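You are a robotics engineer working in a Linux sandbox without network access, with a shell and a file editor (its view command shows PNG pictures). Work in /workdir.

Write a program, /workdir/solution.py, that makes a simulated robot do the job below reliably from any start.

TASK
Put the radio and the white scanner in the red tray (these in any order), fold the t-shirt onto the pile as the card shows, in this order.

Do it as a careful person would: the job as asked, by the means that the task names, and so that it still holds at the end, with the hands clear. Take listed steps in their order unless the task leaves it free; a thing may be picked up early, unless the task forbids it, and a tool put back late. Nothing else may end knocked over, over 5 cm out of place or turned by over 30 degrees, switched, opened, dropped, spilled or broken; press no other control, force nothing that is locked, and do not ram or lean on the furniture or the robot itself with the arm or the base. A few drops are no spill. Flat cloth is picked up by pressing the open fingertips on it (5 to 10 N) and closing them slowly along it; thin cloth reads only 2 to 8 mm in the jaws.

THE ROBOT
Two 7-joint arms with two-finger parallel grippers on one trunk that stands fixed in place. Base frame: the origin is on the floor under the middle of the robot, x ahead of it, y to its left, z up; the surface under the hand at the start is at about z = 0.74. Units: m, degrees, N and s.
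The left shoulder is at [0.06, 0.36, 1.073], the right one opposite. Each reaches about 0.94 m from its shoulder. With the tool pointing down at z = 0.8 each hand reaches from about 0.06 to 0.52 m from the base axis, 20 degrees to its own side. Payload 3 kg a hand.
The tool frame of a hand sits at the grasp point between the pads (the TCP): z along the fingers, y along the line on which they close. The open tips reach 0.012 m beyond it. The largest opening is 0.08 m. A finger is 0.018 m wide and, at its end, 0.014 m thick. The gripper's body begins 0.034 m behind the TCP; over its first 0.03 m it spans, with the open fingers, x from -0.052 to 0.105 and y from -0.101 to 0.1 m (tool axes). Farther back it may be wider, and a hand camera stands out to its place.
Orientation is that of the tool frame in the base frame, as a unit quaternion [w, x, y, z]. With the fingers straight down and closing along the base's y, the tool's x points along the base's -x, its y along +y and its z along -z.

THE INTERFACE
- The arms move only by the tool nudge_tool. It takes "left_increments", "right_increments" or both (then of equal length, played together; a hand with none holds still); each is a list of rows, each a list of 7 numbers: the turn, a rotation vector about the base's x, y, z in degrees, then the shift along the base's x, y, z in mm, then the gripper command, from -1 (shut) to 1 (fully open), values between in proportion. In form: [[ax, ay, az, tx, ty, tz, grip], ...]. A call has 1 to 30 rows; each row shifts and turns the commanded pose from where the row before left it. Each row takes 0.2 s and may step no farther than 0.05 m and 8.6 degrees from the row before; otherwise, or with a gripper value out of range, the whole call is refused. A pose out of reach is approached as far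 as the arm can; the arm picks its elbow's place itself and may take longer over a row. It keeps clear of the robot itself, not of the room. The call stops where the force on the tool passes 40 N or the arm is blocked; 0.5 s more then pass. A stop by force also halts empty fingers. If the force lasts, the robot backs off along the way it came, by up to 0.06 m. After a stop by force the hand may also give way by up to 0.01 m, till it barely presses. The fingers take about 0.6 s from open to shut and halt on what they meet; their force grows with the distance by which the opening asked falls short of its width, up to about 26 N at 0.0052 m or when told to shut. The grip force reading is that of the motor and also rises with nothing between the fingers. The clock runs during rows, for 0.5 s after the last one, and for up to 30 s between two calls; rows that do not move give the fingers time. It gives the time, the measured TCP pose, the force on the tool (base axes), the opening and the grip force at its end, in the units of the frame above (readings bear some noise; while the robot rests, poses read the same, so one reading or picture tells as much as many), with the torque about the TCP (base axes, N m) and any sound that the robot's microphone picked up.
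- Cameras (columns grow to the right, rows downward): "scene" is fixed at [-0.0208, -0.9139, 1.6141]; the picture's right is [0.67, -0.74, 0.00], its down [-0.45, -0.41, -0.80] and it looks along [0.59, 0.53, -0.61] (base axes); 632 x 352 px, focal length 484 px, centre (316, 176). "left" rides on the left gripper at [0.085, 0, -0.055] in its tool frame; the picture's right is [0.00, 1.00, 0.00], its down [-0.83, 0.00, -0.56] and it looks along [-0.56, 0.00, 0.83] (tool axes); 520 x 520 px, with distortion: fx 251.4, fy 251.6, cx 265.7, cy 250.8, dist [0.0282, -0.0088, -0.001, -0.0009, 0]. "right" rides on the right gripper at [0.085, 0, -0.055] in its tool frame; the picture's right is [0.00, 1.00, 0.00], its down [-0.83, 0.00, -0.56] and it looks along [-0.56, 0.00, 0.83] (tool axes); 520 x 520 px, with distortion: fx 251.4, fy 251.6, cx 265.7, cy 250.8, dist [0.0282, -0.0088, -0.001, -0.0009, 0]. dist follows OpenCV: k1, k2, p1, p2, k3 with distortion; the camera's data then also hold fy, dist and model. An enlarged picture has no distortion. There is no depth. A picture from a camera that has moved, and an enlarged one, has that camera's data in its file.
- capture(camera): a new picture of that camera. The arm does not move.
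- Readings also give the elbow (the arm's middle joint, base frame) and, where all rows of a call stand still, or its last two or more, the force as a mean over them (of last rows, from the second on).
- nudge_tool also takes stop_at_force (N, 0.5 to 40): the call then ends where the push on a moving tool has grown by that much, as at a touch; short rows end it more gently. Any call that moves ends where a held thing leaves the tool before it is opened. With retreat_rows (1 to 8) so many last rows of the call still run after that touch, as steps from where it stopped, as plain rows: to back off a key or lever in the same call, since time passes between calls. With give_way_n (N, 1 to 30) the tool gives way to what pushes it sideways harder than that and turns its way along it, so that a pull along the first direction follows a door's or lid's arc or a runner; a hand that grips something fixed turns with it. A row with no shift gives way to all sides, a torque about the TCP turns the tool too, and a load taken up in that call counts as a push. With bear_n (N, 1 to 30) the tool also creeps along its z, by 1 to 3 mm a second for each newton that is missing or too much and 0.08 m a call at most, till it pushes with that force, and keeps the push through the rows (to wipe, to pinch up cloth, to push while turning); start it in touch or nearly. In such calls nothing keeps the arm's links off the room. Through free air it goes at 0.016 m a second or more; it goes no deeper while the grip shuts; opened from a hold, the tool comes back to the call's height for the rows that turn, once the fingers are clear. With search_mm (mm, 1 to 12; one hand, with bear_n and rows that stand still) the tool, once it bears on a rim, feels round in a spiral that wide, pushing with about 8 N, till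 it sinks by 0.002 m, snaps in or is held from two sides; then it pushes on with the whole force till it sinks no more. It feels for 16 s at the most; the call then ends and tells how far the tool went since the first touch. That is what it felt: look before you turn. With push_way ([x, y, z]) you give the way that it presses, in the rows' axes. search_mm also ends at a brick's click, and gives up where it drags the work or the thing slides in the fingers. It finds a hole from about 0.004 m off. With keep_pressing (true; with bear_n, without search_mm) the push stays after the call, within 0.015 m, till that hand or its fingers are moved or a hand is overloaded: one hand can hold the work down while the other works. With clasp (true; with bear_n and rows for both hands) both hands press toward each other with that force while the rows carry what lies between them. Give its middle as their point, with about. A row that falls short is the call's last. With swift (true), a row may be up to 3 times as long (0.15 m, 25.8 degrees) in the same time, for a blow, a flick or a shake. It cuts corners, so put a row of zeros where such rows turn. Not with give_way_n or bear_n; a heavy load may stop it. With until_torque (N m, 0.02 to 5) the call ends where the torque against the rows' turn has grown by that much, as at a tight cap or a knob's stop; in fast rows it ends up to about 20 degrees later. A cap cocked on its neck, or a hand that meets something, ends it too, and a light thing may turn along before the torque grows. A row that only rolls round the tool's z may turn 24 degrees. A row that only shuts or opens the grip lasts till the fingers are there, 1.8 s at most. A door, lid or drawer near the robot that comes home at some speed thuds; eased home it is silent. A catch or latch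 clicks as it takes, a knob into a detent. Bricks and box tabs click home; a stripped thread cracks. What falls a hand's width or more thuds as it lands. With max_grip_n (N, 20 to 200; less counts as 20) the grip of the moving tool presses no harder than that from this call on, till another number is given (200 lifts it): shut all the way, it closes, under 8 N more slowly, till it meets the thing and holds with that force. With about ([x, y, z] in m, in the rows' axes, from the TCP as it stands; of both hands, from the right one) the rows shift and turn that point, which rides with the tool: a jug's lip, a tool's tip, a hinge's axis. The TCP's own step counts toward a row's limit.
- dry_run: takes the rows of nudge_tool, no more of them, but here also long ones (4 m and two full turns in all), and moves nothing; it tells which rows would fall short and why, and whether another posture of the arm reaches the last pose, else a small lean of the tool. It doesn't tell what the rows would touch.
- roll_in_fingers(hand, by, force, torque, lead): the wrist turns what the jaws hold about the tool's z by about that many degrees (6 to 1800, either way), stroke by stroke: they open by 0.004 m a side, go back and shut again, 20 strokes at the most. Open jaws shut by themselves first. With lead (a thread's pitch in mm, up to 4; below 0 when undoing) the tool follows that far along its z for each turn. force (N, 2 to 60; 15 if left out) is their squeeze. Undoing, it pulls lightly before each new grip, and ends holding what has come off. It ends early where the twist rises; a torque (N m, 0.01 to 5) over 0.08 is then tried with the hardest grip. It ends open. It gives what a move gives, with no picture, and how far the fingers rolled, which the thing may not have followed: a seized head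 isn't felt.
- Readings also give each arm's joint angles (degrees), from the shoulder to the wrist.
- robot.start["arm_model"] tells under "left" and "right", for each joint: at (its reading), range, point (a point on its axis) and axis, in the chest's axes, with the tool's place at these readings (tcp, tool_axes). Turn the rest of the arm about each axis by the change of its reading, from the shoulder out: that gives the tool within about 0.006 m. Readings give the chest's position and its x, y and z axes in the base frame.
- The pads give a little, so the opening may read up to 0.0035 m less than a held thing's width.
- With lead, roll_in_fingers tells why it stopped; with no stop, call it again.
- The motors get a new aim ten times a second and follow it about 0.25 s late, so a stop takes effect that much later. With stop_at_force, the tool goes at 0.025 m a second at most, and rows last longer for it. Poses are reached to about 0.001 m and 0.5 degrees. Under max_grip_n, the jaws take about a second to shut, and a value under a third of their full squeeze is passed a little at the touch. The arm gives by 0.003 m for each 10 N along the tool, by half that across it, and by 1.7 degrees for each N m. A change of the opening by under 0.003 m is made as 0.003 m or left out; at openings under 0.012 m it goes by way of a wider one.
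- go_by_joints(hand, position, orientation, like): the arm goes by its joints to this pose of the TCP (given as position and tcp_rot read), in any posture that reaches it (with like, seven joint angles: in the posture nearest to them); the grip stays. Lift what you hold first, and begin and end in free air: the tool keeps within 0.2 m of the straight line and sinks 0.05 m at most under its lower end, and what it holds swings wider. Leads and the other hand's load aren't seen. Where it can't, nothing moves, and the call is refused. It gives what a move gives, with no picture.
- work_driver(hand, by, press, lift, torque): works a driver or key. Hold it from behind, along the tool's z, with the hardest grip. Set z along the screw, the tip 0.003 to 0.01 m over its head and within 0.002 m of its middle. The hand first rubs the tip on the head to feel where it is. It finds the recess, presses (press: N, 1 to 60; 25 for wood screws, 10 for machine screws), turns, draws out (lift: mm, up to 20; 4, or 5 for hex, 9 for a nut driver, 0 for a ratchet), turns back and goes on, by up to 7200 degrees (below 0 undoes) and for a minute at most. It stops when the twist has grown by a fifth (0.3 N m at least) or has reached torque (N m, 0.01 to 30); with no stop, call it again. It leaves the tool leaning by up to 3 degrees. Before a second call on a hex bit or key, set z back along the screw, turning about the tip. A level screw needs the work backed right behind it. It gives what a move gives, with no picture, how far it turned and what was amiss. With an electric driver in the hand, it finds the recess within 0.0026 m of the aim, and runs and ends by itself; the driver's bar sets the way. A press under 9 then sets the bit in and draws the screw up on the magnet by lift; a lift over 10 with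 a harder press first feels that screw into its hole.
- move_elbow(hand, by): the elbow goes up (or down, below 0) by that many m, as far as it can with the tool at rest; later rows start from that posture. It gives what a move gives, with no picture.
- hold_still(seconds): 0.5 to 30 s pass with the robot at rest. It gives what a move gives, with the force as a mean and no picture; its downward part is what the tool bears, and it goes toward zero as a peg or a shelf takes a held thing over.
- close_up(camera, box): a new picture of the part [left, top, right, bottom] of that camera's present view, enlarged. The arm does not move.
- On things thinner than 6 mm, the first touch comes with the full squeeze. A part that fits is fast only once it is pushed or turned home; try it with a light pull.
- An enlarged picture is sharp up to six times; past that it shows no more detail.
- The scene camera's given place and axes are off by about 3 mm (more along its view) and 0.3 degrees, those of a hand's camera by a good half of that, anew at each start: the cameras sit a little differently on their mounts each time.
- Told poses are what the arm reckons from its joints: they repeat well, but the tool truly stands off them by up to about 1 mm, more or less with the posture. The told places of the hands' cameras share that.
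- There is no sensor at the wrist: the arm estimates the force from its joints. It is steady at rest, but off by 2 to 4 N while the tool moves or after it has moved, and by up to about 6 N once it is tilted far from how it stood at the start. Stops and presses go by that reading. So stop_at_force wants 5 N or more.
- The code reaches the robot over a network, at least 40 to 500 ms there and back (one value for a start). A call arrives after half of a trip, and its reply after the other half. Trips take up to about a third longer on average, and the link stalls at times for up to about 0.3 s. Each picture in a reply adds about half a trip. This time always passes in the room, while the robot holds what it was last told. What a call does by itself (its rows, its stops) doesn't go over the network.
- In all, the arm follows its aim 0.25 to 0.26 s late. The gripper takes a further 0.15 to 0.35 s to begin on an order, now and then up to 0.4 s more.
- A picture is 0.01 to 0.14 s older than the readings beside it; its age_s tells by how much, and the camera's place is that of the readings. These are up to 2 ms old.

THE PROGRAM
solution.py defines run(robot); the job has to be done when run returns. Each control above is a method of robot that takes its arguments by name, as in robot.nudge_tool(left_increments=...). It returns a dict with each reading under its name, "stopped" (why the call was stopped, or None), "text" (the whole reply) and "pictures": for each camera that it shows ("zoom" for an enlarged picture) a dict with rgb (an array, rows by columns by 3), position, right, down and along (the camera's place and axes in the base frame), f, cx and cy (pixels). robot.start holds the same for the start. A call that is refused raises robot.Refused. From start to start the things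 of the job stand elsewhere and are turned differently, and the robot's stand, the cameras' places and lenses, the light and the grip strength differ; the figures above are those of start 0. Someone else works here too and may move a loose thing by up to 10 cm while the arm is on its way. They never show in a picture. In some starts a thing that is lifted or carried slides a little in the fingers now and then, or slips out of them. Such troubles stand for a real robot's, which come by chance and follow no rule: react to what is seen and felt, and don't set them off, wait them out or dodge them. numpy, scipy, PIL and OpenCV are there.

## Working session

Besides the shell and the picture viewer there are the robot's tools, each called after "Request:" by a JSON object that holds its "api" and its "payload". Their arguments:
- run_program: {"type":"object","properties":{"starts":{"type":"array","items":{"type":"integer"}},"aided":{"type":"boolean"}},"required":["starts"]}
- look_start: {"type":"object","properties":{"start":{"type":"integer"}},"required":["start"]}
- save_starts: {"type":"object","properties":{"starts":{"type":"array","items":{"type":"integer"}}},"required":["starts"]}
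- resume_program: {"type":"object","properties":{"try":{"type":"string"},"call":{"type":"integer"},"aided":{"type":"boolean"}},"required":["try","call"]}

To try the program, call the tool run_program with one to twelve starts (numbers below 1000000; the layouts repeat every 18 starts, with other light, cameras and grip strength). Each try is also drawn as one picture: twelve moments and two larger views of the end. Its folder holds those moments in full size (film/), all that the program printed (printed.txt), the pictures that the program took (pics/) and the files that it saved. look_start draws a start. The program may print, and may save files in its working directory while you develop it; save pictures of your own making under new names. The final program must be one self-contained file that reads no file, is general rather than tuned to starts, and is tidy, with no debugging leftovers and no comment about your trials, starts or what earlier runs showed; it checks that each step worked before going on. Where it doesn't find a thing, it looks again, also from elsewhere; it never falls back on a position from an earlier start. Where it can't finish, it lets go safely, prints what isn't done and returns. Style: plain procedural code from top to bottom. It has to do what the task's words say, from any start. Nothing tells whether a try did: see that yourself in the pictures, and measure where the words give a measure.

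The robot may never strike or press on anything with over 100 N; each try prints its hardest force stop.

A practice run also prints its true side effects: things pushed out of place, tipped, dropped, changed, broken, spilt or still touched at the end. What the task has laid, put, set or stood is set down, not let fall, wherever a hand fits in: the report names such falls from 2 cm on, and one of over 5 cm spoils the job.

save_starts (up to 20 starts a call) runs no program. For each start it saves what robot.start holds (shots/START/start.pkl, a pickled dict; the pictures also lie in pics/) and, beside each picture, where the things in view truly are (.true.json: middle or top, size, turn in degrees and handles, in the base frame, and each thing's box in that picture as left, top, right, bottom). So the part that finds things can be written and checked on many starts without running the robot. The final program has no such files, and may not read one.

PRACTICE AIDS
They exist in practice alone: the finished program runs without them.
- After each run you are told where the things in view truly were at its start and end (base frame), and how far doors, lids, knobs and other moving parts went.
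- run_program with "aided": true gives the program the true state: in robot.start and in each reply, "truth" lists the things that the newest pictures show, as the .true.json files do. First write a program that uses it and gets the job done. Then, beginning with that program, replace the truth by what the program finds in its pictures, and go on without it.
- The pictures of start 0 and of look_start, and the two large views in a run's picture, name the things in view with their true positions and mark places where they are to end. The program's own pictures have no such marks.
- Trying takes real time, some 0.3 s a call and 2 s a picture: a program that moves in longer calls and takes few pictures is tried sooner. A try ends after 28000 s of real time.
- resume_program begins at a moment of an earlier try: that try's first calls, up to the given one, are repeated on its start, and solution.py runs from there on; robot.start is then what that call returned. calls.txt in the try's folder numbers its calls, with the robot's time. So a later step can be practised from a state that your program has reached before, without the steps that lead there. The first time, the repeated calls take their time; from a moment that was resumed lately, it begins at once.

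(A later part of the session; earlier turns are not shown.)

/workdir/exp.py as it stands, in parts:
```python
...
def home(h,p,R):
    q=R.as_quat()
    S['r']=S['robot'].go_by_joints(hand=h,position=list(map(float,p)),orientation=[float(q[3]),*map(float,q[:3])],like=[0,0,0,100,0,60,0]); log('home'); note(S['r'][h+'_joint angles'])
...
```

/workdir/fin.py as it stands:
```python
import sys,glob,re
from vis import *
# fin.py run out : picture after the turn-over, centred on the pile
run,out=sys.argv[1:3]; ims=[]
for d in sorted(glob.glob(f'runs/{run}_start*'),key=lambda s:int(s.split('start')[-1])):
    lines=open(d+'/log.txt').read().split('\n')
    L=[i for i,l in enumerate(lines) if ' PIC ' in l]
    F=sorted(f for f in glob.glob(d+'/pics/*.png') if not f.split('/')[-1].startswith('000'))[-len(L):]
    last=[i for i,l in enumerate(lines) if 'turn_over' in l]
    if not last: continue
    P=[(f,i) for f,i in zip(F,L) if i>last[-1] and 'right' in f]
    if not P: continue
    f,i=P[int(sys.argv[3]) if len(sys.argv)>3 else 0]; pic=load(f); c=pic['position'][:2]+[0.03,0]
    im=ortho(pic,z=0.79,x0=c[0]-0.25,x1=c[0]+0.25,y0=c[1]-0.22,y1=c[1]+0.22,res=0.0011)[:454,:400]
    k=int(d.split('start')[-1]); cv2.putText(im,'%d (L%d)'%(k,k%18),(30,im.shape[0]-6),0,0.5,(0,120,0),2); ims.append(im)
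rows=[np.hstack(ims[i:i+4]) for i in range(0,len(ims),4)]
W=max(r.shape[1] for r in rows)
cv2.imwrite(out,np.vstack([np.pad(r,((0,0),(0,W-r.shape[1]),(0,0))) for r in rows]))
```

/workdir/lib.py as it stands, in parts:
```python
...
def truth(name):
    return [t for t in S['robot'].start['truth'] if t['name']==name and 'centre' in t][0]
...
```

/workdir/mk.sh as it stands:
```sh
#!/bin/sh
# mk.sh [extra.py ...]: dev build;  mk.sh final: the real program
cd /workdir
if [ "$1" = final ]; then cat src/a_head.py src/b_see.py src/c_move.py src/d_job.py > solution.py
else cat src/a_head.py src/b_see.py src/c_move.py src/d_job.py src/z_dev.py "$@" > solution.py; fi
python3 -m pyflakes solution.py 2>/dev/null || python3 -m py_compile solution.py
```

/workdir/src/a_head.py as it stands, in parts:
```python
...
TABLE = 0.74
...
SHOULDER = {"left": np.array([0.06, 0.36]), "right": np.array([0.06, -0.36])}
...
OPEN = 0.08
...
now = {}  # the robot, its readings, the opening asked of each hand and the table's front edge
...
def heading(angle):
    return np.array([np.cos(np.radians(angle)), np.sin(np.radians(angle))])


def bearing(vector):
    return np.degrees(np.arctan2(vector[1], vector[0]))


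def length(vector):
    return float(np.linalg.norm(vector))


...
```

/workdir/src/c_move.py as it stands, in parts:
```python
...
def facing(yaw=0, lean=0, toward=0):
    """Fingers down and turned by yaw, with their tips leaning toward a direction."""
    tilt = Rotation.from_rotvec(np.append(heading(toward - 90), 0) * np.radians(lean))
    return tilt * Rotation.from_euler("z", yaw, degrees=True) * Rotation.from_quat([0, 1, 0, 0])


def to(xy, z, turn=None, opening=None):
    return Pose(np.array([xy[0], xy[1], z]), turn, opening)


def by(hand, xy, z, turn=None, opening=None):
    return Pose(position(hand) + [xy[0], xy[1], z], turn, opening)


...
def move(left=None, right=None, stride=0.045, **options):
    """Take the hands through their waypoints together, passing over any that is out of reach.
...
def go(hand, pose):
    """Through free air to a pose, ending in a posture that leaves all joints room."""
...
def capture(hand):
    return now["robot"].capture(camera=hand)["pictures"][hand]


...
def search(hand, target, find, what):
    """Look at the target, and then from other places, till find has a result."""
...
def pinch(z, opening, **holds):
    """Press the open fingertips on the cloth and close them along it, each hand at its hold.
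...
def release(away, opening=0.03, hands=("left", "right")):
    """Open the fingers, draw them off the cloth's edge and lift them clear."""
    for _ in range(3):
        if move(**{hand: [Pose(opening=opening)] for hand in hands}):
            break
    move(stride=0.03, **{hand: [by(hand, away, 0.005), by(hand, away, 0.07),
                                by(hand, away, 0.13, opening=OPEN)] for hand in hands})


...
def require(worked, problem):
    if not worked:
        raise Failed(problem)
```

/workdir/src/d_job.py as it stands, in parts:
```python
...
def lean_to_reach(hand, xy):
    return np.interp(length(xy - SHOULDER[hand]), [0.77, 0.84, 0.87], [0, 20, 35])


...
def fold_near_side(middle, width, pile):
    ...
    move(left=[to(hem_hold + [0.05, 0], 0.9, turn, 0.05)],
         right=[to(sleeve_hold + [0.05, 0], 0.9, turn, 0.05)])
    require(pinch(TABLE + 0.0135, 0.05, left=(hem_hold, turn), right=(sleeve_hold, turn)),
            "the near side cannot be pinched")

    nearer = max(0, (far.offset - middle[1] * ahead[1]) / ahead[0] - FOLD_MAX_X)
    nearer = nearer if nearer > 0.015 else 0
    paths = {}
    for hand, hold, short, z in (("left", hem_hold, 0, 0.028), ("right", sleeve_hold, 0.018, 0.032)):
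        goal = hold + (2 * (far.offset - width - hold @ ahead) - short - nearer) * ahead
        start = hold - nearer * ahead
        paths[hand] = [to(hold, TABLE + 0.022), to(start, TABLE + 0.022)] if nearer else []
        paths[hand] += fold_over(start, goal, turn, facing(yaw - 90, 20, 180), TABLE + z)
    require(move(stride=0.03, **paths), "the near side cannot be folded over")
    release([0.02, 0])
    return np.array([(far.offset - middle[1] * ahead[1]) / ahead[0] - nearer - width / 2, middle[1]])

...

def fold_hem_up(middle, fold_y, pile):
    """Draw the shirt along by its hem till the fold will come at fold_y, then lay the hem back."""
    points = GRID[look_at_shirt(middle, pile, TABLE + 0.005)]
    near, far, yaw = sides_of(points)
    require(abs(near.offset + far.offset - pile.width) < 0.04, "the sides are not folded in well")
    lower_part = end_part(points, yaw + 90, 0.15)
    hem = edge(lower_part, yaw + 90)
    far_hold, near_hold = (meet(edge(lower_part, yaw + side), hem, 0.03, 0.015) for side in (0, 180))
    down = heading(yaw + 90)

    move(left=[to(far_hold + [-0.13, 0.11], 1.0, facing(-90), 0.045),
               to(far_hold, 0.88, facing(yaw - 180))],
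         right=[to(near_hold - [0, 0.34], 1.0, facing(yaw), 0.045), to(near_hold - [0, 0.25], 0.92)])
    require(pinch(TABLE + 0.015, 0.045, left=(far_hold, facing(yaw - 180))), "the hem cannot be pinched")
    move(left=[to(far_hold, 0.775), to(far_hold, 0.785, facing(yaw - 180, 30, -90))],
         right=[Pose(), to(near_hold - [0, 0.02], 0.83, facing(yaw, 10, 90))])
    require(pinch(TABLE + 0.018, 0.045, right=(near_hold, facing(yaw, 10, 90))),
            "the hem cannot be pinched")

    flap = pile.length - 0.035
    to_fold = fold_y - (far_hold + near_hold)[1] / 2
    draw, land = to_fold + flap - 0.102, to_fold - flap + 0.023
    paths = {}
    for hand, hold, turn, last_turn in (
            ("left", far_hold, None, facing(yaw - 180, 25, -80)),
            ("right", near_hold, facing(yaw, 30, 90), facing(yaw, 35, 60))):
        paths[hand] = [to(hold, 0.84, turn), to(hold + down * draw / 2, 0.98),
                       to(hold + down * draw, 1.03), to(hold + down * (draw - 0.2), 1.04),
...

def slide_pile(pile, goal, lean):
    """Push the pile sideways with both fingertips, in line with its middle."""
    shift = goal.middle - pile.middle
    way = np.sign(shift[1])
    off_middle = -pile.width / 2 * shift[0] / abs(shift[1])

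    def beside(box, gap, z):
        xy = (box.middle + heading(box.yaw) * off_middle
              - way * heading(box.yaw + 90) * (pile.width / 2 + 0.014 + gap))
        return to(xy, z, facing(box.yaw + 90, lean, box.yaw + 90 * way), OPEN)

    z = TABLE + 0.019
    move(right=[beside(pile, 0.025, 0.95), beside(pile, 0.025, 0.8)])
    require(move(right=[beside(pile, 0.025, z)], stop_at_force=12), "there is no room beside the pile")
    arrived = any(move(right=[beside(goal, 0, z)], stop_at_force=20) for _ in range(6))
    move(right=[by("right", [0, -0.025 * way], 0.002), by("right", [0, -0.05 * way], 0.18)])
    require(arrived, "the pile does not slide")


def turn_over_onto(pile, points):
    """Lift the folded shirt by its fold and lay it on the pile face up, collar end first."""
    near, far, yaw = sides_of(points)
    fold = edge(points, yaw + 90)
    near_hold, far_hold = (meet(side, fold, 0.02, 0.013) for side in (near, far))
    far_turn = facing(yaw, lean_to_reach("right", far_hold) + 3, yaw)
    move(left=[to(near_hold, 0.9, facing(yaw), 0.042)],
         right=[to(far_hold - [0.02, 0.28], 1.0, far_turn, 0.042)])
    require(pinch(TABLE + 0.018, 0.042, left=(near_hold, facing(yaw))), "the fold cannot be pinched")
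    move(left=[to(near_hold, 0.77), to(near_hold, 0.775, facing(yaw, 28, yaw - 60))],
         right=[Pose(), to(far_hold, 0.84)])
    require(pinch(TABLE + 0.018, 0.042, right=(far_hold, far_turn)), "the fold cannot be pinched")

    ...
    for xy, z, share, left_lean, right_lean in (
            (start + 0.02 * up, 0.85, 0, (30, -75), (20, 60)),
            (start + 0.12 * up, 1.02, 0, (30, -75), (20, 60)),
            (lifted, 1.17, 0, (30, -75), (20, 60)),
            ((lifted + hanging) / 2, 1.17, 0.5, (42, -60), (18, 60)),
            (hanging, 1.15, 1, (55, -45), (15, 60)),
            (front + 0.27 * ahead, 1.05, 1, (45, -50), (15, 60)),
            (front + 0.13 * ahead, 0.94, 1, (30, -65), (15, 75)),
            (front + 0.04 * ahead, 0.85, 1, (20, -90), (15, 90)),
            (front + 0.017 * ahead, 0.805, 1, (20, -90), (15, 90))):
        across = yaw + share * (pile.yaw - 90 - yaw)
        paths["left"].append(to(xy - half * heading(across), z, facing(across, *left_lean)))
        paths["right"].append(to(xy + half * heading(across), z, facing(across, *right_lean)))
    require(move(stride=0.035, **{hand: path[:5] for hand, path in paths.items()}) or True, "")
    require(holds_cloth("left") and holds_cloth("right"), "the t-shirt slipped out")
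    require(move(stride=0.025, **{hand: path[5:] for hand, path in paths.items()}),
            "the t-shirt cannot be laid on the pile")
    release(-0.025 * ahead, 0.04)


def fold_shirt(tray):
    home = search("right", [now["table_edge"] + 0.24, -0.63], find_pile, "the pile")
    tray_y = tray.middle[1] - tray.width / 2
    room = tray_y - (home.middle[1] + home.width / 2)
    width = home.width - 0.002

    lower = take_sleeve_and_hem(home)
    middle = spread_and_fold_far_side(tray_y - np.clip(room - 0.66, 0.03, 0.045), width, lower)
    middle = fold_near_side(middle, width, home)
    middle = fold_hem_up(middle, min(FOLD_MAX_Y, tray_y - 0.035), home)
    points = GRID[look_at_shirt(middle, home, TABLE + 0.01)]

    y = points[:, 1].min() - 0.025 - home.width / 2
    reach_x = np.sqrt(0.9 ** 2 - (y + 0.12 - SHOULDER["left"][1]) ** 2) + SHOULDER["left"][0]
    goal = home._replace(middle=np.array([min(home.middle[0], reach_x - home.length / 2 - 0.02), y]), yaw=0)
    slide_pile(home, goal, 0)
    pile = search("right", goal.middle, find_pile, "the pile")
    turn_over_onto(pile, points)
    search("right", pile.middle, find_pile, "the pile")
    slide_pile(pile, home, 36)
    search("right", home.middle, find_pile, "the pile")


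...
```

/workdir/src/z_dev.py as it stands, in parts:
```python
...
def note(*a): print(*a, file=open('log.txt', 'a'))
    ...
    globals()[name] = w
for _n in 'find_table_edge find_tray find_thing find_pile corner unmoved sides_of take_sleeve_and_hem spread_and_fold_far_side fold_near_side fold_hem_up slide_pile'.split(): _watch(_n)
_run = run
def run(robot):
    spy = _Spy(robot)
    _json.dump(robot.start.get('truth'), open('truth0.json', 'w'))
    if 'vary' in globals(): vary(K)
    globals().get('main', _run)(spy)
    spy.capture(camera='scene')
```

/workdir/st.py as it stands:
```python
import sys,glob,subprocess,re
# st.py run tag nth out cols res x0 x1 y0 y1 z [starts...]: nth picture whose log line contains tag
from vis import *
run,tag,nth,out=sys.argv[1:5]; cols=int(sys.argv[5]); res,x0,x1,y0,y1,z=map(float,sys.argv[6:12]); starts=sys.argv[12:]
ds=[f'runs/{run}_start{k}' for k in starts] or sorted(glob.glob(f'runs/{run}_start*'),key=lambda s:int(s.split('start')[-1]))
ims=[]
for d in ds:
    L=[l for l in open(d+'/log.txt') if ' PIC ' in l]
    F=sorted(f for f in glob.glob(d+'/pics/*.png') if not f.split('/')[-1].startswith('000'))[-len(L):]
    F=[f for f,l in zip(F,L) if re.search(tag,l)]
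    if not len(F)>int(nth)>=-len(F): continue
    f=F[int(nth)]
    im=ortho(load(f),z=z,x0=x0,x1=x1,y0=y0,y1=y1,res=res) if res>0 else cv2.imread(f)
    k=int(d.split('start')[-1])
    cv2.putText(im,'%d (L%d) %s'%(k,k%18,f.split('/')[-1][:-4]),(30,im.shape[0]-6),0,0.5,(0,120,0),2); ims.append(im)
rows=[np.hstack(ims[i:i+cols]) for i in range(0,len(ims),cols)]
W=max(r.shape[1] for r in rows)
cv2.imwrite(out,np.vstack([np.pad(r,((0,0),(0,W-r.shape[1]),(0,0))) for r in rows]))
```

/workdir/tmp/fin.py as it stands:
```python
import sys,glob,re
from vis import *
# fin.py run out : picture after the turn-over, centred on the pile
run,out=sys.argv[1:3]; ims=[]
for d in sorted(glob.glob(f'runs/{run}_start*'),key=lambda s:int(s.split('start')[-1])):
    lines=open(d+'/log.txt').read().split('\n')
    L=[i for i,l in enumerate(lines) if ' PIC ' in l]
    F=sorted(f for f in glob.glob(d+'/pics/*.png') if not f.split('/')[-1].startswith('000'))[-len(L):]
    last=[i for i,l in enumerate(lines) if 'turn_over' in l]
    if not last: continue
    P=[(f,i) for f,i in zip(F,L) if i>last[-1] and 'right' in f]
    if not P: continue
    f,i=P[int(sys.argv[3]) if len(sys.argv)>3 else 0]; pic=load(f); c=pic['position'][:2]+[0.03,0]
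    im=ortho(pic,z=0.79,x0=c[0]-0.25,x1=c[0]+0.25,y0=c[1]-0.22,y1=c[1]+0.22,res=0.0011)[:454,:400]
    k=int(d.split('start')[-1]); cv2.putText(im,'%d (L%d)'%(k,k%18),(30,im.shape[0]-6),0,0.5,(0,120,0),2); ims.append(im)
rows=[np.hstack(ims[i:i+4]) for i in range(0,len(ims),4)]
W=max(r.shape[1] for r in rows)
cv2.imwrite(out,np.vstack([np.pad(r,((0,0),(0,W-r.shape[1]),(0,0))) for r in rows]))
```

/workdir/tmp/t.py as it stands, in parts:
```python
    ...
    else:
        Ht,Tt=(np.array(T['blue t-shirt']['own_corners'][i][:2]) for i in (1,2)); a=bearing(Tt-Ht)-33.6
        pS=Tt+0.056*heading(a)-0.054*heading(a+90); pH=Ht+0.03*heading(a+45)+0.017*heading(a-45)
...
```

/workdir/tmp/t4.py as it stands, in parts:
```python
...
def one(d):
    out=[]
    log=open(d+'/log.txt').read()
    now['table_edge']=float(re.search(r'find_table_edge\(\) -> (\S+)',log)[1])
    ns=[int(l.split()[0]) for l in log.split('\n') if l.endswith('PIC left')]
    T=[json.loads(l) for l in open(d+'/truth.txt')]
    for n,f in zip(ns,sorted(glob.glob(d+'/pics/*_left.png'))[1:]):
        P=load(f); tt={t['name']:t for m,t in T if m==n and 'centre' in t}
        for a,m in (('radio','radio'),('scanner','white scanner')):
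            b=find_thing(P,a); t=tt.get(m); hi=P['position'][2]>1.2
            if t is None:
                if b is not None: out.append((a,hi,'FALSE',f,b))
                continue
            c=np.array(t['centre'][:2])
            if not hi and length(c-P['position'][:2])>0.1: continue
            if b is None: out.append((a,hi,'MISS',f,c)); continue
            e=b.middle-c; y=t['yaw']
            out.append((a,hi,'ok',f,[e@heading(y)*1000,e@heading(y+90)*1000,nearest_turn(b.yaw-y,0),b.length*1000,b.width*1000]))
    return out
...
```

```bash
cd /workdir
python3 - <<'E'
import re
s=open('src/d_job.py').read()
old=s[s.index('def slide_pile'):s.index('def turn_over_onto')]
new='''def slide_pile(pile, goal, lean=0):
    """Push the pile sideways with both fingertips; leaning, they reach under the shirt on top."""
    way = np.sign(goal.middle[1] - pile.middle[1])

    def beside(box, gap, z):
        toward = box.yaw + 90 * way
        xy = box.middle - heading(toward) * (pile.width / 2 + 0.014 + gap)
        return to(xy, z, facing(box.yaw + 90, lean or -lean_to_reach("right", xy), toward), OPEN)

    z = TABLE + (0.0172 if lean else 0.019)
    move(right=[beside(pile, 0.022, 0.95), beside(pile, 0.022, 0.8)])
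    require(move(right=[beside(pile, 0.022, z)], stop_at_force=12), "there is no room beside the pile")
    arrived = any(move(right=[beside(goal, 0, z)], stop_at_force=20) for _ in range(8))
    move(right=[by("right", [0, -0.025 * way], 0.002), by("right", [0, -0.05 * way], 0.18)])
    require(arrived, "the pile does not slide")


def place_beside(points, home):
    """Where the pile can be pushed to, next to the shirt, for the left hand to reach over it."""
    for nearer in np.arange(0, 0.2, 0.01):
        y = points[:, 1].min() - 0.025 - home.width / 2 - 0.3 * nearer
        yaw = bearing([y - home.middle[1], nearer])
        place = home._replace(middle=np.array([home.middle[0] - nearer, y]), yaw=yaw)
        far_corner = place.middle + heading(yaw) * (home.length / 2 + 0.02) + heading(yaw + 90) * 0.12
        if length(far_corner - SHOULDER["left"]) < 0.905:
            break
    return place


'''
s=s.replace(old,new)
old=s[s.index('    y = points[:, 1].min() - 0.025 - home.width / 2\n    reach_x'):s.index('    pile = search("right", goal.middle')]
s=s.replace(old,'''    goal = place_beside(points, home)
    slide_pile(home, goal)
''').replace('slide_pile(pile, home, 36)','slide_pile(pile, home, 30)')
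s=s.replace('hem, 0.03, 0.015) for side','hem, V["hs"], V["hi"]) for side')
s=s.replace('1.0, facing(-90), 0.045)','1.0, facing(-90), V["ho"])').replace('1.0, facing(yaw), 0.045)','1.0, facing(yaw), V["ho"])')
s=s.replace('pinch(TABLE + 0.015, 0.045,','pinch(TABLE + 0.015, V["ho"],').replace('pinch(TABLE + 0.018, 0.045,','pinch(TABLE + 0.018, V["ho"],')
s=s.replace('flap = pile.length - 0.035','flap = pile.length - 0.025 - V["hi"]')
s=s.replace('fold, 0.02, 0.013)','fold, V["fs"], V["fi"])').replace('0.042','V["fo"]')
s=s.replace('(front + 0.04 * ahead, 0.85','(front + (0.03 + V["fi"]) * ahead, 0.85').replace('(front + 0.017 * ahead, 0.805','(front + (0.007 + 0.8 * V["fi"]) * ahead, 0.808')
s=s.replace('(("left", hem_hold, 0, 0.028)','(("left", hem_hold, 0.015, 0.028)')
s=s.replace('''    require(move(stride=0.035, **{hand: path[:5] for hand, path in paths.items()}) or True, "")\n''','''    move(stride=0.035, **{hand: path[:5] for hand, path in paths.items()})\n''')
open('src/d_job.py','w').write(s)
s=open('src/c_move.py').read()
s=s.replace('''    move(stride=0.03, **{hand: [by(hand, away, 0.005), by(hand, away, 0.07),
                                by(hand, away, 0.13, opening=OPEN)] for hand in hands})''','''    move(stride=0.03, **{hand: [by(hand, away, 0.005), by(hand, away, 0.06),
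                                by(hand, away + SHOULDER[hand] / 8, 0.13, opening=OPEN)]
                         for hand in hands})''')
open('src/c_move.py','w').write(s)
s=open('src/z_dev.py').read()
s=s.replace("    spy.capture(camera='scene')\n","""    if 'truth' in robot.start and 'home' in now: side_view(now['home'])
    spy.capture(camera='scene')
def side_view(home):
    go('right', to(home.middle + [-0.02, 0.3], 0.87, facing(-90, 30, -90)))
    capture('right')
_fp = find_pile
def find_pile(*a):
    v = _fp(*a)
    if v is not None: now.setdefault('home', v)
    return v
V = dict(hs=0.03, hi=0.015, ho=0.045, fs=0.02, fi=0.013, fo=0.042)
""")
s=s.replace("fold_hem_up slide_pile'","fold_hem_up place_beside'")
open('src/z_dev.py','w').write(s)
E
cat > tmp/x_var.py <<'E'
def vary(K):
    i = STARTS.index(K)
    V.update(zip(('hs','hi','ho'), [(0.017,0.015,0.045),(0.02,0.025,0.065),(0.03,0.03,0.05),(0.045,0.025,0.06)][i % 4]))
    V.update(zip(('fs','fi','fo'), [(0.02,0.025,0.06),(0.02,0.035,0.078),(0.02,0.022,0.045)][i % 3]))
    note('VAR', V)
STARTS = [270, 273, 274, 275, 277, 278, 281, 282, 283, 285, 286, 287]
E
./mk.sh tmp/x_var.py
cat > met.py <<'E'
import sys,glob,json,re,numpy as np
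# met.py run : compact outcome per try (aided runs)
for d in sorted(glob.glob(f'runs/{sys.argv[1]}_start*'),key=lambda s:int(s.split('start')[-1])):
    k=int(d.split('start')[-1]); log=open(d+'/log.txt').read(); L=log.split('\n')
    var=re.search(r'VAR (.*)',log); var=' '.join('%g'%(float(x)*1000) for x in re.findall(r': (-?[\d.]+)',var[1])) if var else ''
    def op(tag,n):
        l=[x for x in L if tag in x and re.search(r' l \[.* r \[',x) and 'o0.00' in x]
        return '/'.join('%.0f'%(float(x)*1e4) for x in re.findall(r' o(0\.\d+)',l[n])) if l else '-'
    out='%d L%d [%s] hem %s fold %s stops %d short %d'%(k,k%18,var,op('fold_hem_up',-1),op('turn_over',-1),log.count('STOP'),log.count('SHORT'))
    try: T=[json.loads(l) for l in open(d+'/truth.txt')]
    except FileNotFoundError: T=[]
    S=[(n,t) for n,t in T if t['name']=='blue t-shirt']; P=[(n,t) for n,t in T if t['name'].startswith('folded') and t['centre'][2]>0.76]
    if S and P and P[-1][0]>=S[-1][0]-2:
        s,p,p0=S[-1][1],P[-1][1],P[0][1]; a=np.radians(p['yaw']+90); R=np.array([[np.cos(a),np.sin(a)],[-np.sin(a),np.cos(a)]])
        f=lambda q:(R@(np.array(q[:2])-p['centre'][:2])*1000).round().astype(int).tolist()
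        c=sorted(map(f,s['corners']),key=lambda q:(q[0]>0,q[1]))
        out+='\n    corners %s neck %s own %s top %.0f | pile moved %s %.0f'%(c,f(s['neck']),[f(q) for q in s['own_corners']],(s['top_z']-0.779)*1000,((np.array(p['centre'])-p0['centre'])[:2]*1000).round(),p['yaw']-p0['yaw'])
    print(out.replace(', ',','),open(d+'/printed.txt').read().strip()[-120:])
E
```

```text
(no output)
```

Request:
{"api": "run_program", "payload": {"starts": [270,273,274,275,277,278,281,282,283,285,286,287], "aided": true}}

```text
start 270: the program ran to its end; ended at 257 s after 112 calls; force stops 0; side effects: none; picture: runs/020_start270/film.png
truly, at the start (base frame, m): radio middle [0.536, 0.109, 0.753], turned 100.0 degrees; red tray top [0.52, 0.37, 0.744], turned -90.0 degrees; white scanner middle [0.646, 0.198, 0.751], turned 91.0 degrees; blue t-shirt middle [0.598, -0.207, 0.762], its own corners (two of the hem, then the upper outer ends) [[0.565, -0.284, 0.743], [0.381, -0.167, 0.742], [0.73, 0.066, 0.748], [0.513, -0.348, 0.741]], the middle of its top edge [0.802, -0.241, 0.742], 37% lying open; red tray middle [0.52, 0.37, 0.755], turned -90.0 degrees
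truly, at the end (base frame, m): radio middle [0.579, 0.376, 0.757], turned 90.0 degrees; red tray top [0.52, 0.37, 0.744], turned -90.0 degrees; white scanner middle [0.464, 0.376, 0.755], turned 90.0 degrees; blue t-shirt middle [0.467, -0.629, 0.791], its own corners (two of the hem, then the upper outer ends) [[0.593, -0.537, 0.781], [0.604, -0.721, 0.783], [0.55, -0.739, 0.8], [0.556, -0.549, 0.791]], the middle of its top edge [0.662, -0.632, 0.781], 30% lying open; folded blue t-shirt middle [0.502, -0.627, 0.769], turned -90.0 degrees; folded blue t-shirt middle [0.518, -0.631, 0.749], turned -91.0 degrees; red tray middle [0.52, 0.37, 0.755], turned -90.0 degrees

start 273: the program ran to its end; ended at 295 s after 112 calls; force stops 0; side effects: none; picture: runs/020_start273/film.png
truly, at the start (base frame, m): radio middle [0.556, -0.043, 0.753], turned -142.0 degrees; red tray top [0.67, 0.27, 0.744], turned -90.0 degrees; white scanner middle [0.706, 0.061, 0.751], turned -19.0 degrees; blue t-shirt middle [0.701, -0.306, 0.762], its own corners (two of the hem, then the upper outer ends) [[0.668, -0.382, 0.743], [0.484, -0.265, 0.742], [0.834, -0.033, 0.748], [0.615, -0.447, 0.741]], the middle of its top edge [0.905, -0.34, 0.742], 37% lying open; red tray middle [0.67, 0.27, 0.755], turned -90.0 degrees
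truly, at the end (base frame, m): radio middle [0.613, 0.27, 0.757], turned -90.0 degrees; red tray top [0.67, 0.27, 0.744], turned -90.0 degrees; white scanner middle [0.727, 0.272, 0.755], turned -90.0 degrees; blue t-shirt middle [0.619, -0.681, 0.792], its own corners (two of the hem, then the upper outer ends) [[0.73, -0.597, 0.79], [0.768, -0.789, 0.792], [0.714, -0.757, 0.803], [0.657, -0.583, 0.799]], the middle of its top edge [0.803, -0.663, 0.781], 29% lying open; folded blue t-shirt middle [0.661, -0.676, 0.769], turned -82.0 degrees; folded blue t-shirt middle [0.675, -0.671, 0.749], turned -84.0 degrees

start 274: the program ran to its end; ended at 258 s after 115 calls; force stops 0; side effects: none; picture: runs/020_start274/film.png
truly, at the start (base frame, m): radio middle [0.388, 0.159, 0.753], turned 179.0 degrees; red tray top [0.47, 0.42, 0.744], turned -90.0 degrees; white scanner middle [0.627, 0.248, 0.751], turned -118.0 degrees; blue t-shirt middle [0.581, -0.14, 0.762], its own corners (two of the hem, then the upper outer ends) [[0.558, -0.22, 0.743], [0.36, -0.129, 0.742], [0.675, 0.148, 0.748], [0.516, -0.291, 0.741]], the middle of its top edge [0.788, -0.146, 0.742], 37% lying open; red tray middle [0.47, 0.42, 0.755], turned -90.0 degrees
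truly, at the end (base frame, m): radio middle [0.412, 0.421, 0.757], turned 89.0 degrees; red tray top [0.47, 0.42, 0.744], turned -90.0 degrees; white scanner middle [0.526, 0.422, 0.755], turned -90.0 degrees; blue t-shirt middle [0.397, -0.515, 0.793], its own corners (two of the hem, then the upper outer ends) [[0.526, -0.459, 0.786], [0.556, -0.619, 0.784], [0.484, -0.602, 0.802], [0.458, -0.439, 0.801]], the middle of its top edge [0.58, -0.511, 0.781], 28% lying open; folded blue t-shirt middle [0.43, -0.51, 0.769], turned -87.0 degrees; folded blue t-shirt middle [0.445, -0.511, 0.749], turned -89.0 degrees; red tray middle [0.47, 0.42, 0.755], turned -90.0 degrees

start 275: the program ran to its end; ended at 289 s after 120 calls; force stops 0; side effects: none; picture: runs/020_start275/film.png
truly, at the start (base frame, m): radio middle [0.477, 0.062, 0.753], turned -87.0 degrees; red tray top [0.52, 0.27, 0.744], turned -90.0 degrees; white scanner middle [0.673, 0.105, 0.751], turned 18.0 degrees; blue t-shirt middle [0.612, -0.291, 0.762], its own corners (two of the hem, then the upper outer ends) [[0.585, -0.37, 0.743], [0.392, -0.266, 0.742], [0.724, -0.009, 0.748], [0.537, -0.438, 0.741]], the middle of its top edge [0.818, -0.31, 0.742], 37% lying open; red tray middle [0.52, 0.27, 0.755], turned -90.0 degrees
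truly, at the end (base frame, m): radio middle [0.464, 0.267, 0.757], turned -88.0 degrees; red tray top [0.52, 0.27, 0.744], turned -90.0 degrees; white scanner middle [0.578, 0.273, 0.755], turned -90.0 degrees; blue t-shirt middle [0.504, -0.71, 0.792], its own corners (two of the hem, then the upper outer ends) [[0.616, -0.572, 0.783], [0.642, -0.817, 0.781], [0.605, -0.798, 0.796], [0.594, -0.641, 0.787]], the middle of its top edge [0.692, -0.716, 0.781], 31% lying open; folded blue t-shirt middle [0.522, -0.709, 0.769], turned -87.0 degrees; folded blue t-shirt middle [0.536, -0.709, 0.749], turned -89.0 degrees; red tray middle [0.52, 0.27, 0.755], turned -90.0 degrees

start 277: the program ran to its end; ended at 287 s after 125 calls; force stops 2, the hardest at 40 N; side effects: cs pile was pushed out of place; picture: runs/020_start277/film.png
truly, at the start (base frame, m): radio middle [0.361, 0.122, 0.753], turned -20.0 degrees; red tray top [0.52, 0.37, 0.744], turned -90.0 degrees; white scanner middle [0.706, 0.235, 0.751], turned 152.0 degrees; blue t-shirt middle [0.585, -0.193, 0.762], its own corners (two of the hem, then the upper outer ends) [[0.547, -0.267, 0.742], [0.372, -0.136, 0.742], [0.738, 0.069, 0.748], [0.49, -0.327, 0.741]], the middle of its top edge [0.787, -0.242, 0.742], 37% lying open; red tray middle [0.52, 0.37, 0.755], turned -90.0 degrees
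truly, at the end (base frame, m): radio middle [0.461, 0.366, 0.757], turned -90.0 degrees; red tray top [0.52, 0.37, 0.744], turned -90.0 degrees; white scanner middle [0.574, 0.368, 0.755], turned 91.0 degrees; blue t-shirt middle [0.447, -0.534, 0.787], its own corners (two of the hem, then the upper outer ends) [[0.58, -0.443, 0.783], [0.58, -0.666, 0.742], [0.536, -0.622, 0.79], [0.526, -0.447, 0.797]], the middle of its top edge [0.638, -0.536, 0.781], 30% lying open; folded blue t-shirt middle [0.533, -0.448, 0.749], turned -91.0 degrees; folded blue t-shirt middle [0.515, -0.531, 0.769], turned -92.0 degrees; red tray middle [0.52, 0.37, 0.755], turned -90.0 degrees
Not done: the t-shirt folded on its pile (the pile does not slide).

start 278: the program ran to its end; ended at 285 s after 115 calls; force stops 0; side effects: none; picture: runs/020_start278/film.png
truly, at the start (base frame, m): radio middle [0.546, 0.135, 0.753], turned -3.0 degrees; red tray top [0.52, 0.42, 0.744], turned -90.0 degrees; white scanner middle [0.587, 0.245, 0.751], turned -35.0 degrees; blue t-shirt middle [0.549, -0.141, 0.762], its own corners (two of the hem, then the upper outer ends) [[0.512, -0.215, 0.743], [0.335, -0.088, 0.742], [0.697, 0.124, 0.748], [0.456, -0.277, 0.741]], the middle of its top edge [0.751, -0.186, 0.742], 37% lying open; red tray middle [0.52, 0.42, 0.755], turned -90.0 degrees
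truly, at the end (base frame, m): radio middle [0.58, 0.42, 0.757], turned -89.0 degrees; red tray top [0.52, 0.42, 0.744], turned -90.0 degrees; white scanner middle [0.465, 0.421, 0.755], turned -90.0 degrees; blue t-shirt middle [0.472, -0.569, 0.791], its own corners (two of the hem, then the upper outer ends) [[0.622, -0.492, 0.781], [0.639, -0.714, 0.77], [0.546, -0.666, 0.79], [0.548, -0.477, 0.79]], the middle of its top edge [0.647, -0.56, 0.781], 30% lying open; folded blue t-shirt middle [0.509, -0.563, 0.769], turned -88.0 degrees; folded blue t-shirt middle [0.524, -0.564, 0.749], turned -90.0 degrees; red tray middle [0.52, 0.42, 0.755], turned -90.0 degrees

start 281: the program ran to its end; ended at 287 s after 116 calls; force stops 0; side effects: none; picture: runs/020_start281/film.png
truly, at the start (base frame, m): radio middle [0.303, 0.047, 0.753], turned 151.0 degrees; red tray top [0.47, 0.22, 0.744], turned -90.0 degrees; white scanner middle [0.507, -0.018, 0.751], turned 122.0 degrees; blue t-shirt middle [0.497, -0.335, 0.762], its own corners (two of the hem, then the upper outer ends) [[0.467, -0.413, 0.743], [0.278, -0.303, 0.742], [0.619, -0.058, 0.748], [0.417, -0.479, 0.741]], the middle of its top edge [0.703, -0.361, 0.742], 37% lying open; red tray middle [0.47, 0.22, 0.755], turned -90.0 degrees
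truly, at the end (base frame, m): radio middle [0.416, 0.225, 0.757], turned 91.0 degrees; red tray top [0.47, 0.22, 0.744], turned -90.0 degrees; white scanner middle [0.528, 0.225, 0.755], turned 91.0 degrees; blue t-shirt middle [0.426, -0.774, 0.794], its own corners (two of the hem, then the upper outer ends) [[0.535, -0.679, 0.794], [0.559, -0.849, 0.781], [0.512, -0.856, 0.809], [0.513, -0.69, 0.8]], the middle of its top edge [0.613, -0.771, 0.781], 29% lying open; folded blue t-shirt middle [0.453, -0.767, 0.769], turned -84.0 degrees; folded blue t-shirt middle [0.465, -0.764, 0.749], turned -86.0 degrees

start 282: the program ran to its end; ended at 259 s after 116 calls; force stops 0; side effects: none; picture: runs/020_start282/film.png
truly, at the start (base frame, m): radio middle [0.434, 0.019, 0.753], turned 60.0 degrees; red tray top [0.47, 0.27, 0.744], turned -90.0 degrees; white scanner middle [0.603, 0.088, 0.751], turned -44.0 degrees; blue t-shirt middle [0.498, -0.302, 0.762], its own corners (two of the hem, then the upper outer ends) [[0.467, -0.379, 0.743], [0.28, -0.268, 0.742], [0.622, -0.025, 0.748], [0.417, -0.445, 0.741]], the middle of its top edge [0.703, -0.33, 0.742], 37% lying open; red tray middle [0.47, 0.27, 0.755], turned -90.0 degrees
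truly, at the end (base frame, m): radio middle [0.414, 0.268, 0.757], turned 90.0 degrees; red tray top [0.47, 0.27, 0.744], turned -90.0 degrees; white scanner middle [0.528, 0.268, 0.755], turned -89.0 degrees; blue t-shirt middle [0.429, -0.694, 0.793], its own corners (two of the hem, then the upper outer ends) [[0.543, -0.604, 0.781], [0.58, -0.775, 0.785], [0.504, -0.784, 0.805], [0.506, -0.618, 0.799]], the middle of its top edge [0.618, -0.706, 0.781], 28% lying open; folded blue t-shirt middle [0.481, -0.687, 0.769], turned -87.0 degrees; folded blue t-shirt middle [0.494, -0.688, 0.749], turned -88.0 degrees; red tray middle [0.47, 0.27, 0.755], turned -90.0 degrees

start 283: the program ran to its end; ended at 289 s after 112 calls; force stops 0; side effects: none; picture: runs/020_start283/film.png
truly, at the start (base frame, m): radio middle [0.402, 0.133, 0.753], turned -73.0 degrees; red tray top [0.57, 0.37, 0.744], turned -90.0 degrees; white scanner middle [0.737, 0.193, 0.751], turned -39.0 degrees; blue t-shirt middle [0.626, -0.174, 0.762], its own corners (two of the hem, then the upper outer ends) [[0.595, -0.251, 0.743], [0.409, -0.137, 0.742], [0.754, 0.101, 0.748], [0.544, -0.317, 0.741]], the middle of its top edge [0.831, -0.204, 0.742], 37% lying open; red tray middle [0.57, 0.37, 0.755], turned -90.0 degrees
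truly, at the end (base frame, m): radio middle [0.512, 0.364, 0.757], turned -90.0 degrees; red tray top [0.57, 0.37, 0.744], turned -90.0 degrees; white scanner middle [0.627, 0.373, 0.755], turned -90.0 degrees; blue t-shirt middle [0.514, -0.575, 0.793], its own corners (two of the hem, then the upper outer ends) [[0.632, -0.535, 0.788], [0.622, -0.688, 0.786], [0.597, -0.674, 0.805], [0.615, -0.498, 0.804]], the middle of its top edge [0.695, -0.603, 0.781], 29% lying open; folded blue t-shirt middle [0.539, -0.577, 0.769], turned -98.0 degrees; folded blue t-shirt middle [0.553, -0.585, 0.749], turned -101.0 degrees; red tray middle [0.57, 0.37, 0.755], turned -90.0 degrees

start 285: the program ran to its end; ended at 292 s after 115 calls; force stops 0; side effects: none; picture: runs/020_start285/film.png
truly, at the start (base frame, m): radio middle [0.434, 0.164, 0.753], turned 150.0 degrees; red tray top [0.52, 0.42, 0.744], turned -90.0 degrees; white scanner middle [0.615, 0.234, 0.751], turned 113.0 degrees; blue t-shirt middle [0.576, -0.134, 0.762], its own corners (two of the hem, then the upper outer ends) [[0.548, -0.212, 0.743], [0.357, -0.106, 0.742], [0.693, 0.146, 0.748], [0.5, -0.28, 0.741]], the middle of its top edge [0.783, -0.156, 0.742], 37% lying open; red tray middle [0.52, 0.42, 0.755], turned -90.0 degrees
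truly, at the end (base frame, m): radio middle [0.462, 0.421, 0.757], turned 90.0 degrees; red tray top [0.52, 0.42, 0.744], turned -90.0 degrees; white scanner middle [0.578, 0.421, 0.755], turned 89.0 degrees; blue t-shirt middle [0.474, -0.549, 0.792], its own corners (two of the hem, then the upper outer ends) [[0.607, -0.478, 0.784], [0.627, -0.649, 0.78], [0.56, -0.627, 0.802], [0.56, -0.453, 0.796]], the middle of its top edge [0.648, -0.553, 0.781], 29% lying open; folded blue t-shirt middle [0.505, -0.55, 0.769], turned -90.0 degrees; folded blue t-shirt middle [0.521, -0.554, 0.749], turned -91.0 degrees; red tray middle [0.52, 0.42, 0.755], turned -90.0 degrees

start 286: the program ran to its end; ended at 284 s after 125 calls; force stops 2, the hardest at 40 N; side effects: cs pile was pushed out of place; picture: runs/020_start286/film.png
truly, at the start (base frame, m): radio middle [0.327, 0.173, 0.753], turned 33.0 degrees; red tray top [0.47, 0.37, 0.744], turned -90.0 degrees; white scanner middle [0.56, 0.154, 0.751], turned -111.0 degrees; blue t-shirt middle [0.464, -0.185, 0.762], its own corners (two of the hem, then the upper outer ends) [[0.422, -0.257, 0.743], [0.254, -0.119, 0.742], [0.628, 0.07, 0.748], [0.363, -0.315, 0.741]], the middle of its top edge [0.663, -0.243, 0.742], 37% lying open; red tray middle [0.47, 0.37, 0.755], turned -90.0 degrees
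truly, at the end (base frame, m): radio middle [0.413, 0.372, 0.757], turned 90.0 degrees; red tray top [0.47, 0.37, 0.744], turned -90.0 degrees; white scanner middle [0.526, 0.374, 0.755], turned -90.0 degrees; blue t-shirt middle [0.405, -0.487, 0.79], its own corners (two of the hem, then the upper outer ends) [[0.545, -0.42, 0.785], [0.551, -0.587, 0.781], [0.491, -0.574, 0.799], [0.482, -0.388, 0.789]], the middle of its top edge [0.594, -0.496, 0.781], 29% lying open; folded blue t-shirt middle [0.481, -0.463, 0.749], turned -91.0 degrees; folded blue t-shirt middle [0.464, -0.481, 0.769], turned -91.0 degrees; red tray middle [0.47, 0.37, 0.755], turned -90.0 degrees
Not done: the t-shirt folded on its pile (the pile does not slide).

start 287: the program ran to its end; ended at 276 s after 115 calls; force stops 0; side effects: none; picture: runs/020_start287/film.png
truly, at the start (base frame, m): radio middle [0.634, 0.168, 0.753], turned 61.0 degrees; red tray top [0.57, 0.37, 0.744], turned -90.0 degrees; white scanner middle [0.734, 0.228, 0.751], turned 96.0 degrees; blue t-shirt middle [0.577, -0.194, 0.762], its own corners (two of the hem, then the upper outer ends) [[0.54, -0.268, 0.743], [0.363, -0.141, 0.742], [0.724, 0.071, 0.748], [0.485, -0.33, 0.741]], the middle of its top edge [0.78, -0.239, 0.742], 37% lying open; red tray middle [0.57, 0.37, 0.755], turned -90.0 degrees
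truly, at the end (base frame, m): radio middle [0.627, 0.372, 0.757], turned 90.0 degrees; red tray top [0.57, 0.37, 0.744], turned -90.0 degrees; white scanner middle [0.514, 0.377, 0.755], turned 89.0 degrees; blue t-shirt middle [0.54, -0.617, 0.792], its own corners (two of the hem, then the upper outer ends) [[0.656, -0.472, 0.784], [0.717, -0.688, 0.785], [0.632, -0.693, 0.794], [0.616, -0.508, 0.802]], the middle of its top edge [0.717, -0.615, 0.781], 29% lying open; folded blue t-shirt middle [0.562, -0.611, 0.769], turned -82.0 degrees; folded blue t-shirt middle [0.576, -0.604, 0.749], turned -83.0 degrees; red tray middle [0.57, 0.37, 0.755], turned -90.0 degrees
```

```bash
cd /workdir; python3 met.py 020; python3 fin.py 020 tmp/fin.png;  python3 st.py 020 look_at_shir -1 tmp/pk.png 4 0.0014 0.35 0.8 -0.3 0.2 0.75; for k in 277 286; do grep -A14 'slide_pile' runs/020_start$k/log.txt | tail -22 | head -12| cut -c1-190; done
```

```text
270 L0 [17 15 45 20 25 60] hem 30/23 fold 76/76 stops 1 short 0
    corners [[-184,-138],[-191,139],[144,-140],[125,136]] neck [160,-5] own [[91,90],[102,-94],[48,-112],[54,78]] top 38 | pile moved [ 3. -3.] 0 
273 L3 [20 25 65 20 35 78] hem 48/22 fold 76/70 stops 0 short 0
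    corners [[-182,-136],[-192,134],[131,-130],[127,132]] neck [142,-7] own [[79,69],[90,-127],[41,-88],[9,93]] top 43 | pile moved [-5. -2.] 1 
274 L4 [30 30 50 20 22 45] hem 38/21 fold 66/53 stops 1 short 1
    corners [[-178,-128],[-170,145],[141,-131],[127,122]] neck [150,-9] own [[99,46],[120,-115],[49,-95],[32,69]] top 40 | pile moved [ 2. -3.] 2 
275 L5 [45 25 60 20 25 60] hem 43/31 fold 65/71 stops 0 short 0
    corners [[-168,-130],[-170,142],[150,-152],[159,131]] neck [169,-16] own [[101,132],[114,-114],[78,-93],[75,64]] top 41 | pile moved [3. 3.] 0 
277 L7 [17 15 45 20 35 78] hem 41/20 fold 78/82 stops 9 short 0
    corners [[-207,-149],[-226,132],[120,-124],[108,124]] neck [123,-1] own [[62,90],[70,-133],[24,-90],[8,84]] top 31 | pile moved [-1. 33.] 0 Not done: the t-shirt folded on its pile (the pile does not slide).
278 L8 [20 25 65 20 22 45] hem 43/43 fold 65/58 stops 0 short 0
    corners [[-184,-140],[-189,133],[125,-155],[117,131]] neck [138,-2] own [[115,67],[125,-155],[33,-104],[42,85]] top 38 | pile moved [ 2. -2.] 1 
281 L11 [30 30 50 20 25 60] hem 36/23 fold 67/59 stops 2 short 0
    corners [[-173,-137],[-165,148],[154,-120],[143,115]] neck [159,-21] own [[91,79],[97,-93],[49,-95],[68,70]] top 43 | pile moved [0. 0.] 0 
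282 L12 [45 25 60 20 35 78] hem 47/22 fold 74/68 stops 0 short 0
    corners [[-191,-140],[-200,137],[142,-107],[123,109]] neck [136,-26] own [[66,80],[94,-93],[18,-98],[29,68]] top 45 | pile moved [6. 1.] -1 
283 L13 [17 15 45 20 22 45] hem 27/24 fold 61/61 stops 0 short 0
    corners [[-180,-137],[-180,147],[146,-139],[152,127]] neck [158,-4] own [[86,55],[98,-98],[71,-88],[64,89]] top 42 | pile moved [-24.   4.] 2 
285 L15 [20 25 65 20 25 60] hem 42/45 fold 70/64 stops 0 short 0
    corners [[-182,-129],[-185,133],[140,-126],[138,120]] neck [143,-3] own [[102,72],[122,-99],[55,-77],[55,97]] top 37 | pile moved [-1.  1.] 0 
286 L16 [30 30 50 20 35 78] hem 30/30 fold 95/80 stops 9 short 0
    corners [[-207,-145],[-215,133],[112,-136],[107,121]] neck [130,-13] own [[80,62],[89,-104],[29,-93],[16,93]] top 37 | pile moved [  1. 151.] 1 Not done: the t-shirt folded on its pile (the pile does not slide).
287 L17 [45 25 60 20 22 45] hem 53/23 fold 69/67 stops 1 short 0
    corners [[-175,-127],[-172,136],[141,-147],[137,122]] neck [153,-26] own [[112,125],[143,-98],[58,-91],[68,94]] top 44 | pile moved [8. 0.] 0 
100 turn_over_on:687/pinch:392   t=225/1210 r [0.691 0.09  0.761] F[-2.3, -1.4, 8.0] o0.0088 
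101 turn_over_on:707             t=234/1386 l [ 0.701 -0.239  1.15 ] F[-1.3, -4.8, -2.4] o0.0078 r [ 0.707 -0.498  1.145] F[0.1, 2.2, -1.0] o0.0082 
102 turn_over_on:709             t=239/1496 l [ 0.365 -0.249  0.809] F[1.1, -0.3, 4.1] o0.0078 r [ 0.371 -0.509  0.809] F[0.3, 1.6, 3.8] o0.0082 
--
108 slide_pile:657               t=258/1652 r [ 0.503 -0.202  0.8  ] F[-0.7, 1.8, -1.0] o0.0796 
109 slide_pile:658               t=260/1674 r [ 0.504 -0.202  0.757] F[-0.8, 1.1, -0.5] o0.0796 
110 slide_pile:659               t=263/1714 r [ 0.506 -0.235  0.761] F[-0.4, 1.8, -1.6] o0.0796 STOP stopped in row 2 (right hand): the force on the tool changed by as much as was asked; the
111 slide_pile:659               t=265/1757 r [ 0.509 -0.256  0.764] F[1.1, 1.5, 0.1] o0.0796 STOP stopped in row 1 (right hand): the force on the tool changed by as much as was asked; the c
112 slide_pile:659               t=267/1795 r [ 0.512 -0.281  0.768] F[-1.4, 3.0, 0.1] o0.0796 STOP stopped in row 1 (right hand): the force on the tool passed its limit at 40 N (the reading
113 slide_pile:659               t=269/1824 r [ 0.512 -0.293  0.77 ] F[-1.4, 1.6, 0.6] o0.0796 STOP stopped in row 1 (right hand): the force on the tool changed by as much as was asked; the 
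114 slide_pile:659               t=270/1844 r [ 0.513 -0.303  0.772] F[-1.3, 1.2, 2.6] o0.0796 STOP stopped in row 1 (right hand): the force on the tool changed by as much as was asked; the 
115 slide_pile:659               t=273/1871 r [ 0.515 -0.337  0.774] F[-1.4, 1.7, 1.9] o0.0796 STOP stopped in row 2 (right hand): the force on the tool passed its limit at 40 N (the reading
100 turn_over_on:687/pinch:392   t=229/1264 r [0.705 0.092 0.761] F[1.7, -3.9, 6.1] o0.0087 
101 turn_over_on:707             t=237/1447 l [ 0.651 -0.222  1.15 ] F[0.7, -1.6, -0.3] o0.0091 r [ 0.658 -0.48   1.146] F[0.5, 3.1, 0.4] o0.0080 
102 turn_over_on:709             t=242/1561 l [ 0.314 -0.232  0.811] F[4.2, -0.9, 6.0] o0.0095 r [ 0.321 -0.492  0.809] F[4.2, 2.4, 0.6] o0.0080 
--
108 slide_pile:657               t=257/1667 r [ 0.453 -0.184  0.799] F[-0.4, 1.7, 0.3] o0.0802 
109 slide_pile:658               t=259/1670 r [ 0.455 -0.186  0.758] F[1.5, 0.1, 0.6] o0.0802 
110 slide_pile:659               t=263/1729 r [ 0.458 -0.243  0.762] F[0.9, 1.9, 0.3] o0.0802 STOP stopped in row 2 (right hand): the force on the tool changed by as much as was asked; the c
111 slide_pile:659               t=265/1762 r [ 0.459 -0.261  0.762] F[-0.7, 1.2, -0.1] o0.0802 STOP stopped in row 1 (right hand): the force on the tool changed by as much as was asked; the
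112 slide_pile:659               t=267/1798 r [ 0.459 -0.276  0.764] F[0.8, -0.8, -1.3] o0.0802 STOP stopped in row 1 (right hand): the force on the tool changed by as much as was asked; the
113 slide_pile:659               t=268/1823 r [ 0.461 -0.295  0.767] F[2.0, 2.3, 1.0] o0.0802 STOP stopped in row 1 (right hand): the force on the tool passed its limit at 40 N (the readings
114 slide_pile:659               t=270/1848 r [ 0.461 -0.309  0.77 ] F[2.1, 1.2, 0.5] o0.0798 STOP stopped in row 1 (right hand): the force on the tool passed its limit at 40 N (the readings
115 slide_pile:659               t=272/1865 r [ 0.462 -0.316  0.771] F[-1.0, 1.0, -0.9] o0.0802 STOP stopped in row 1 (right hand): the force on the tool changed by as much as was asked; the
```

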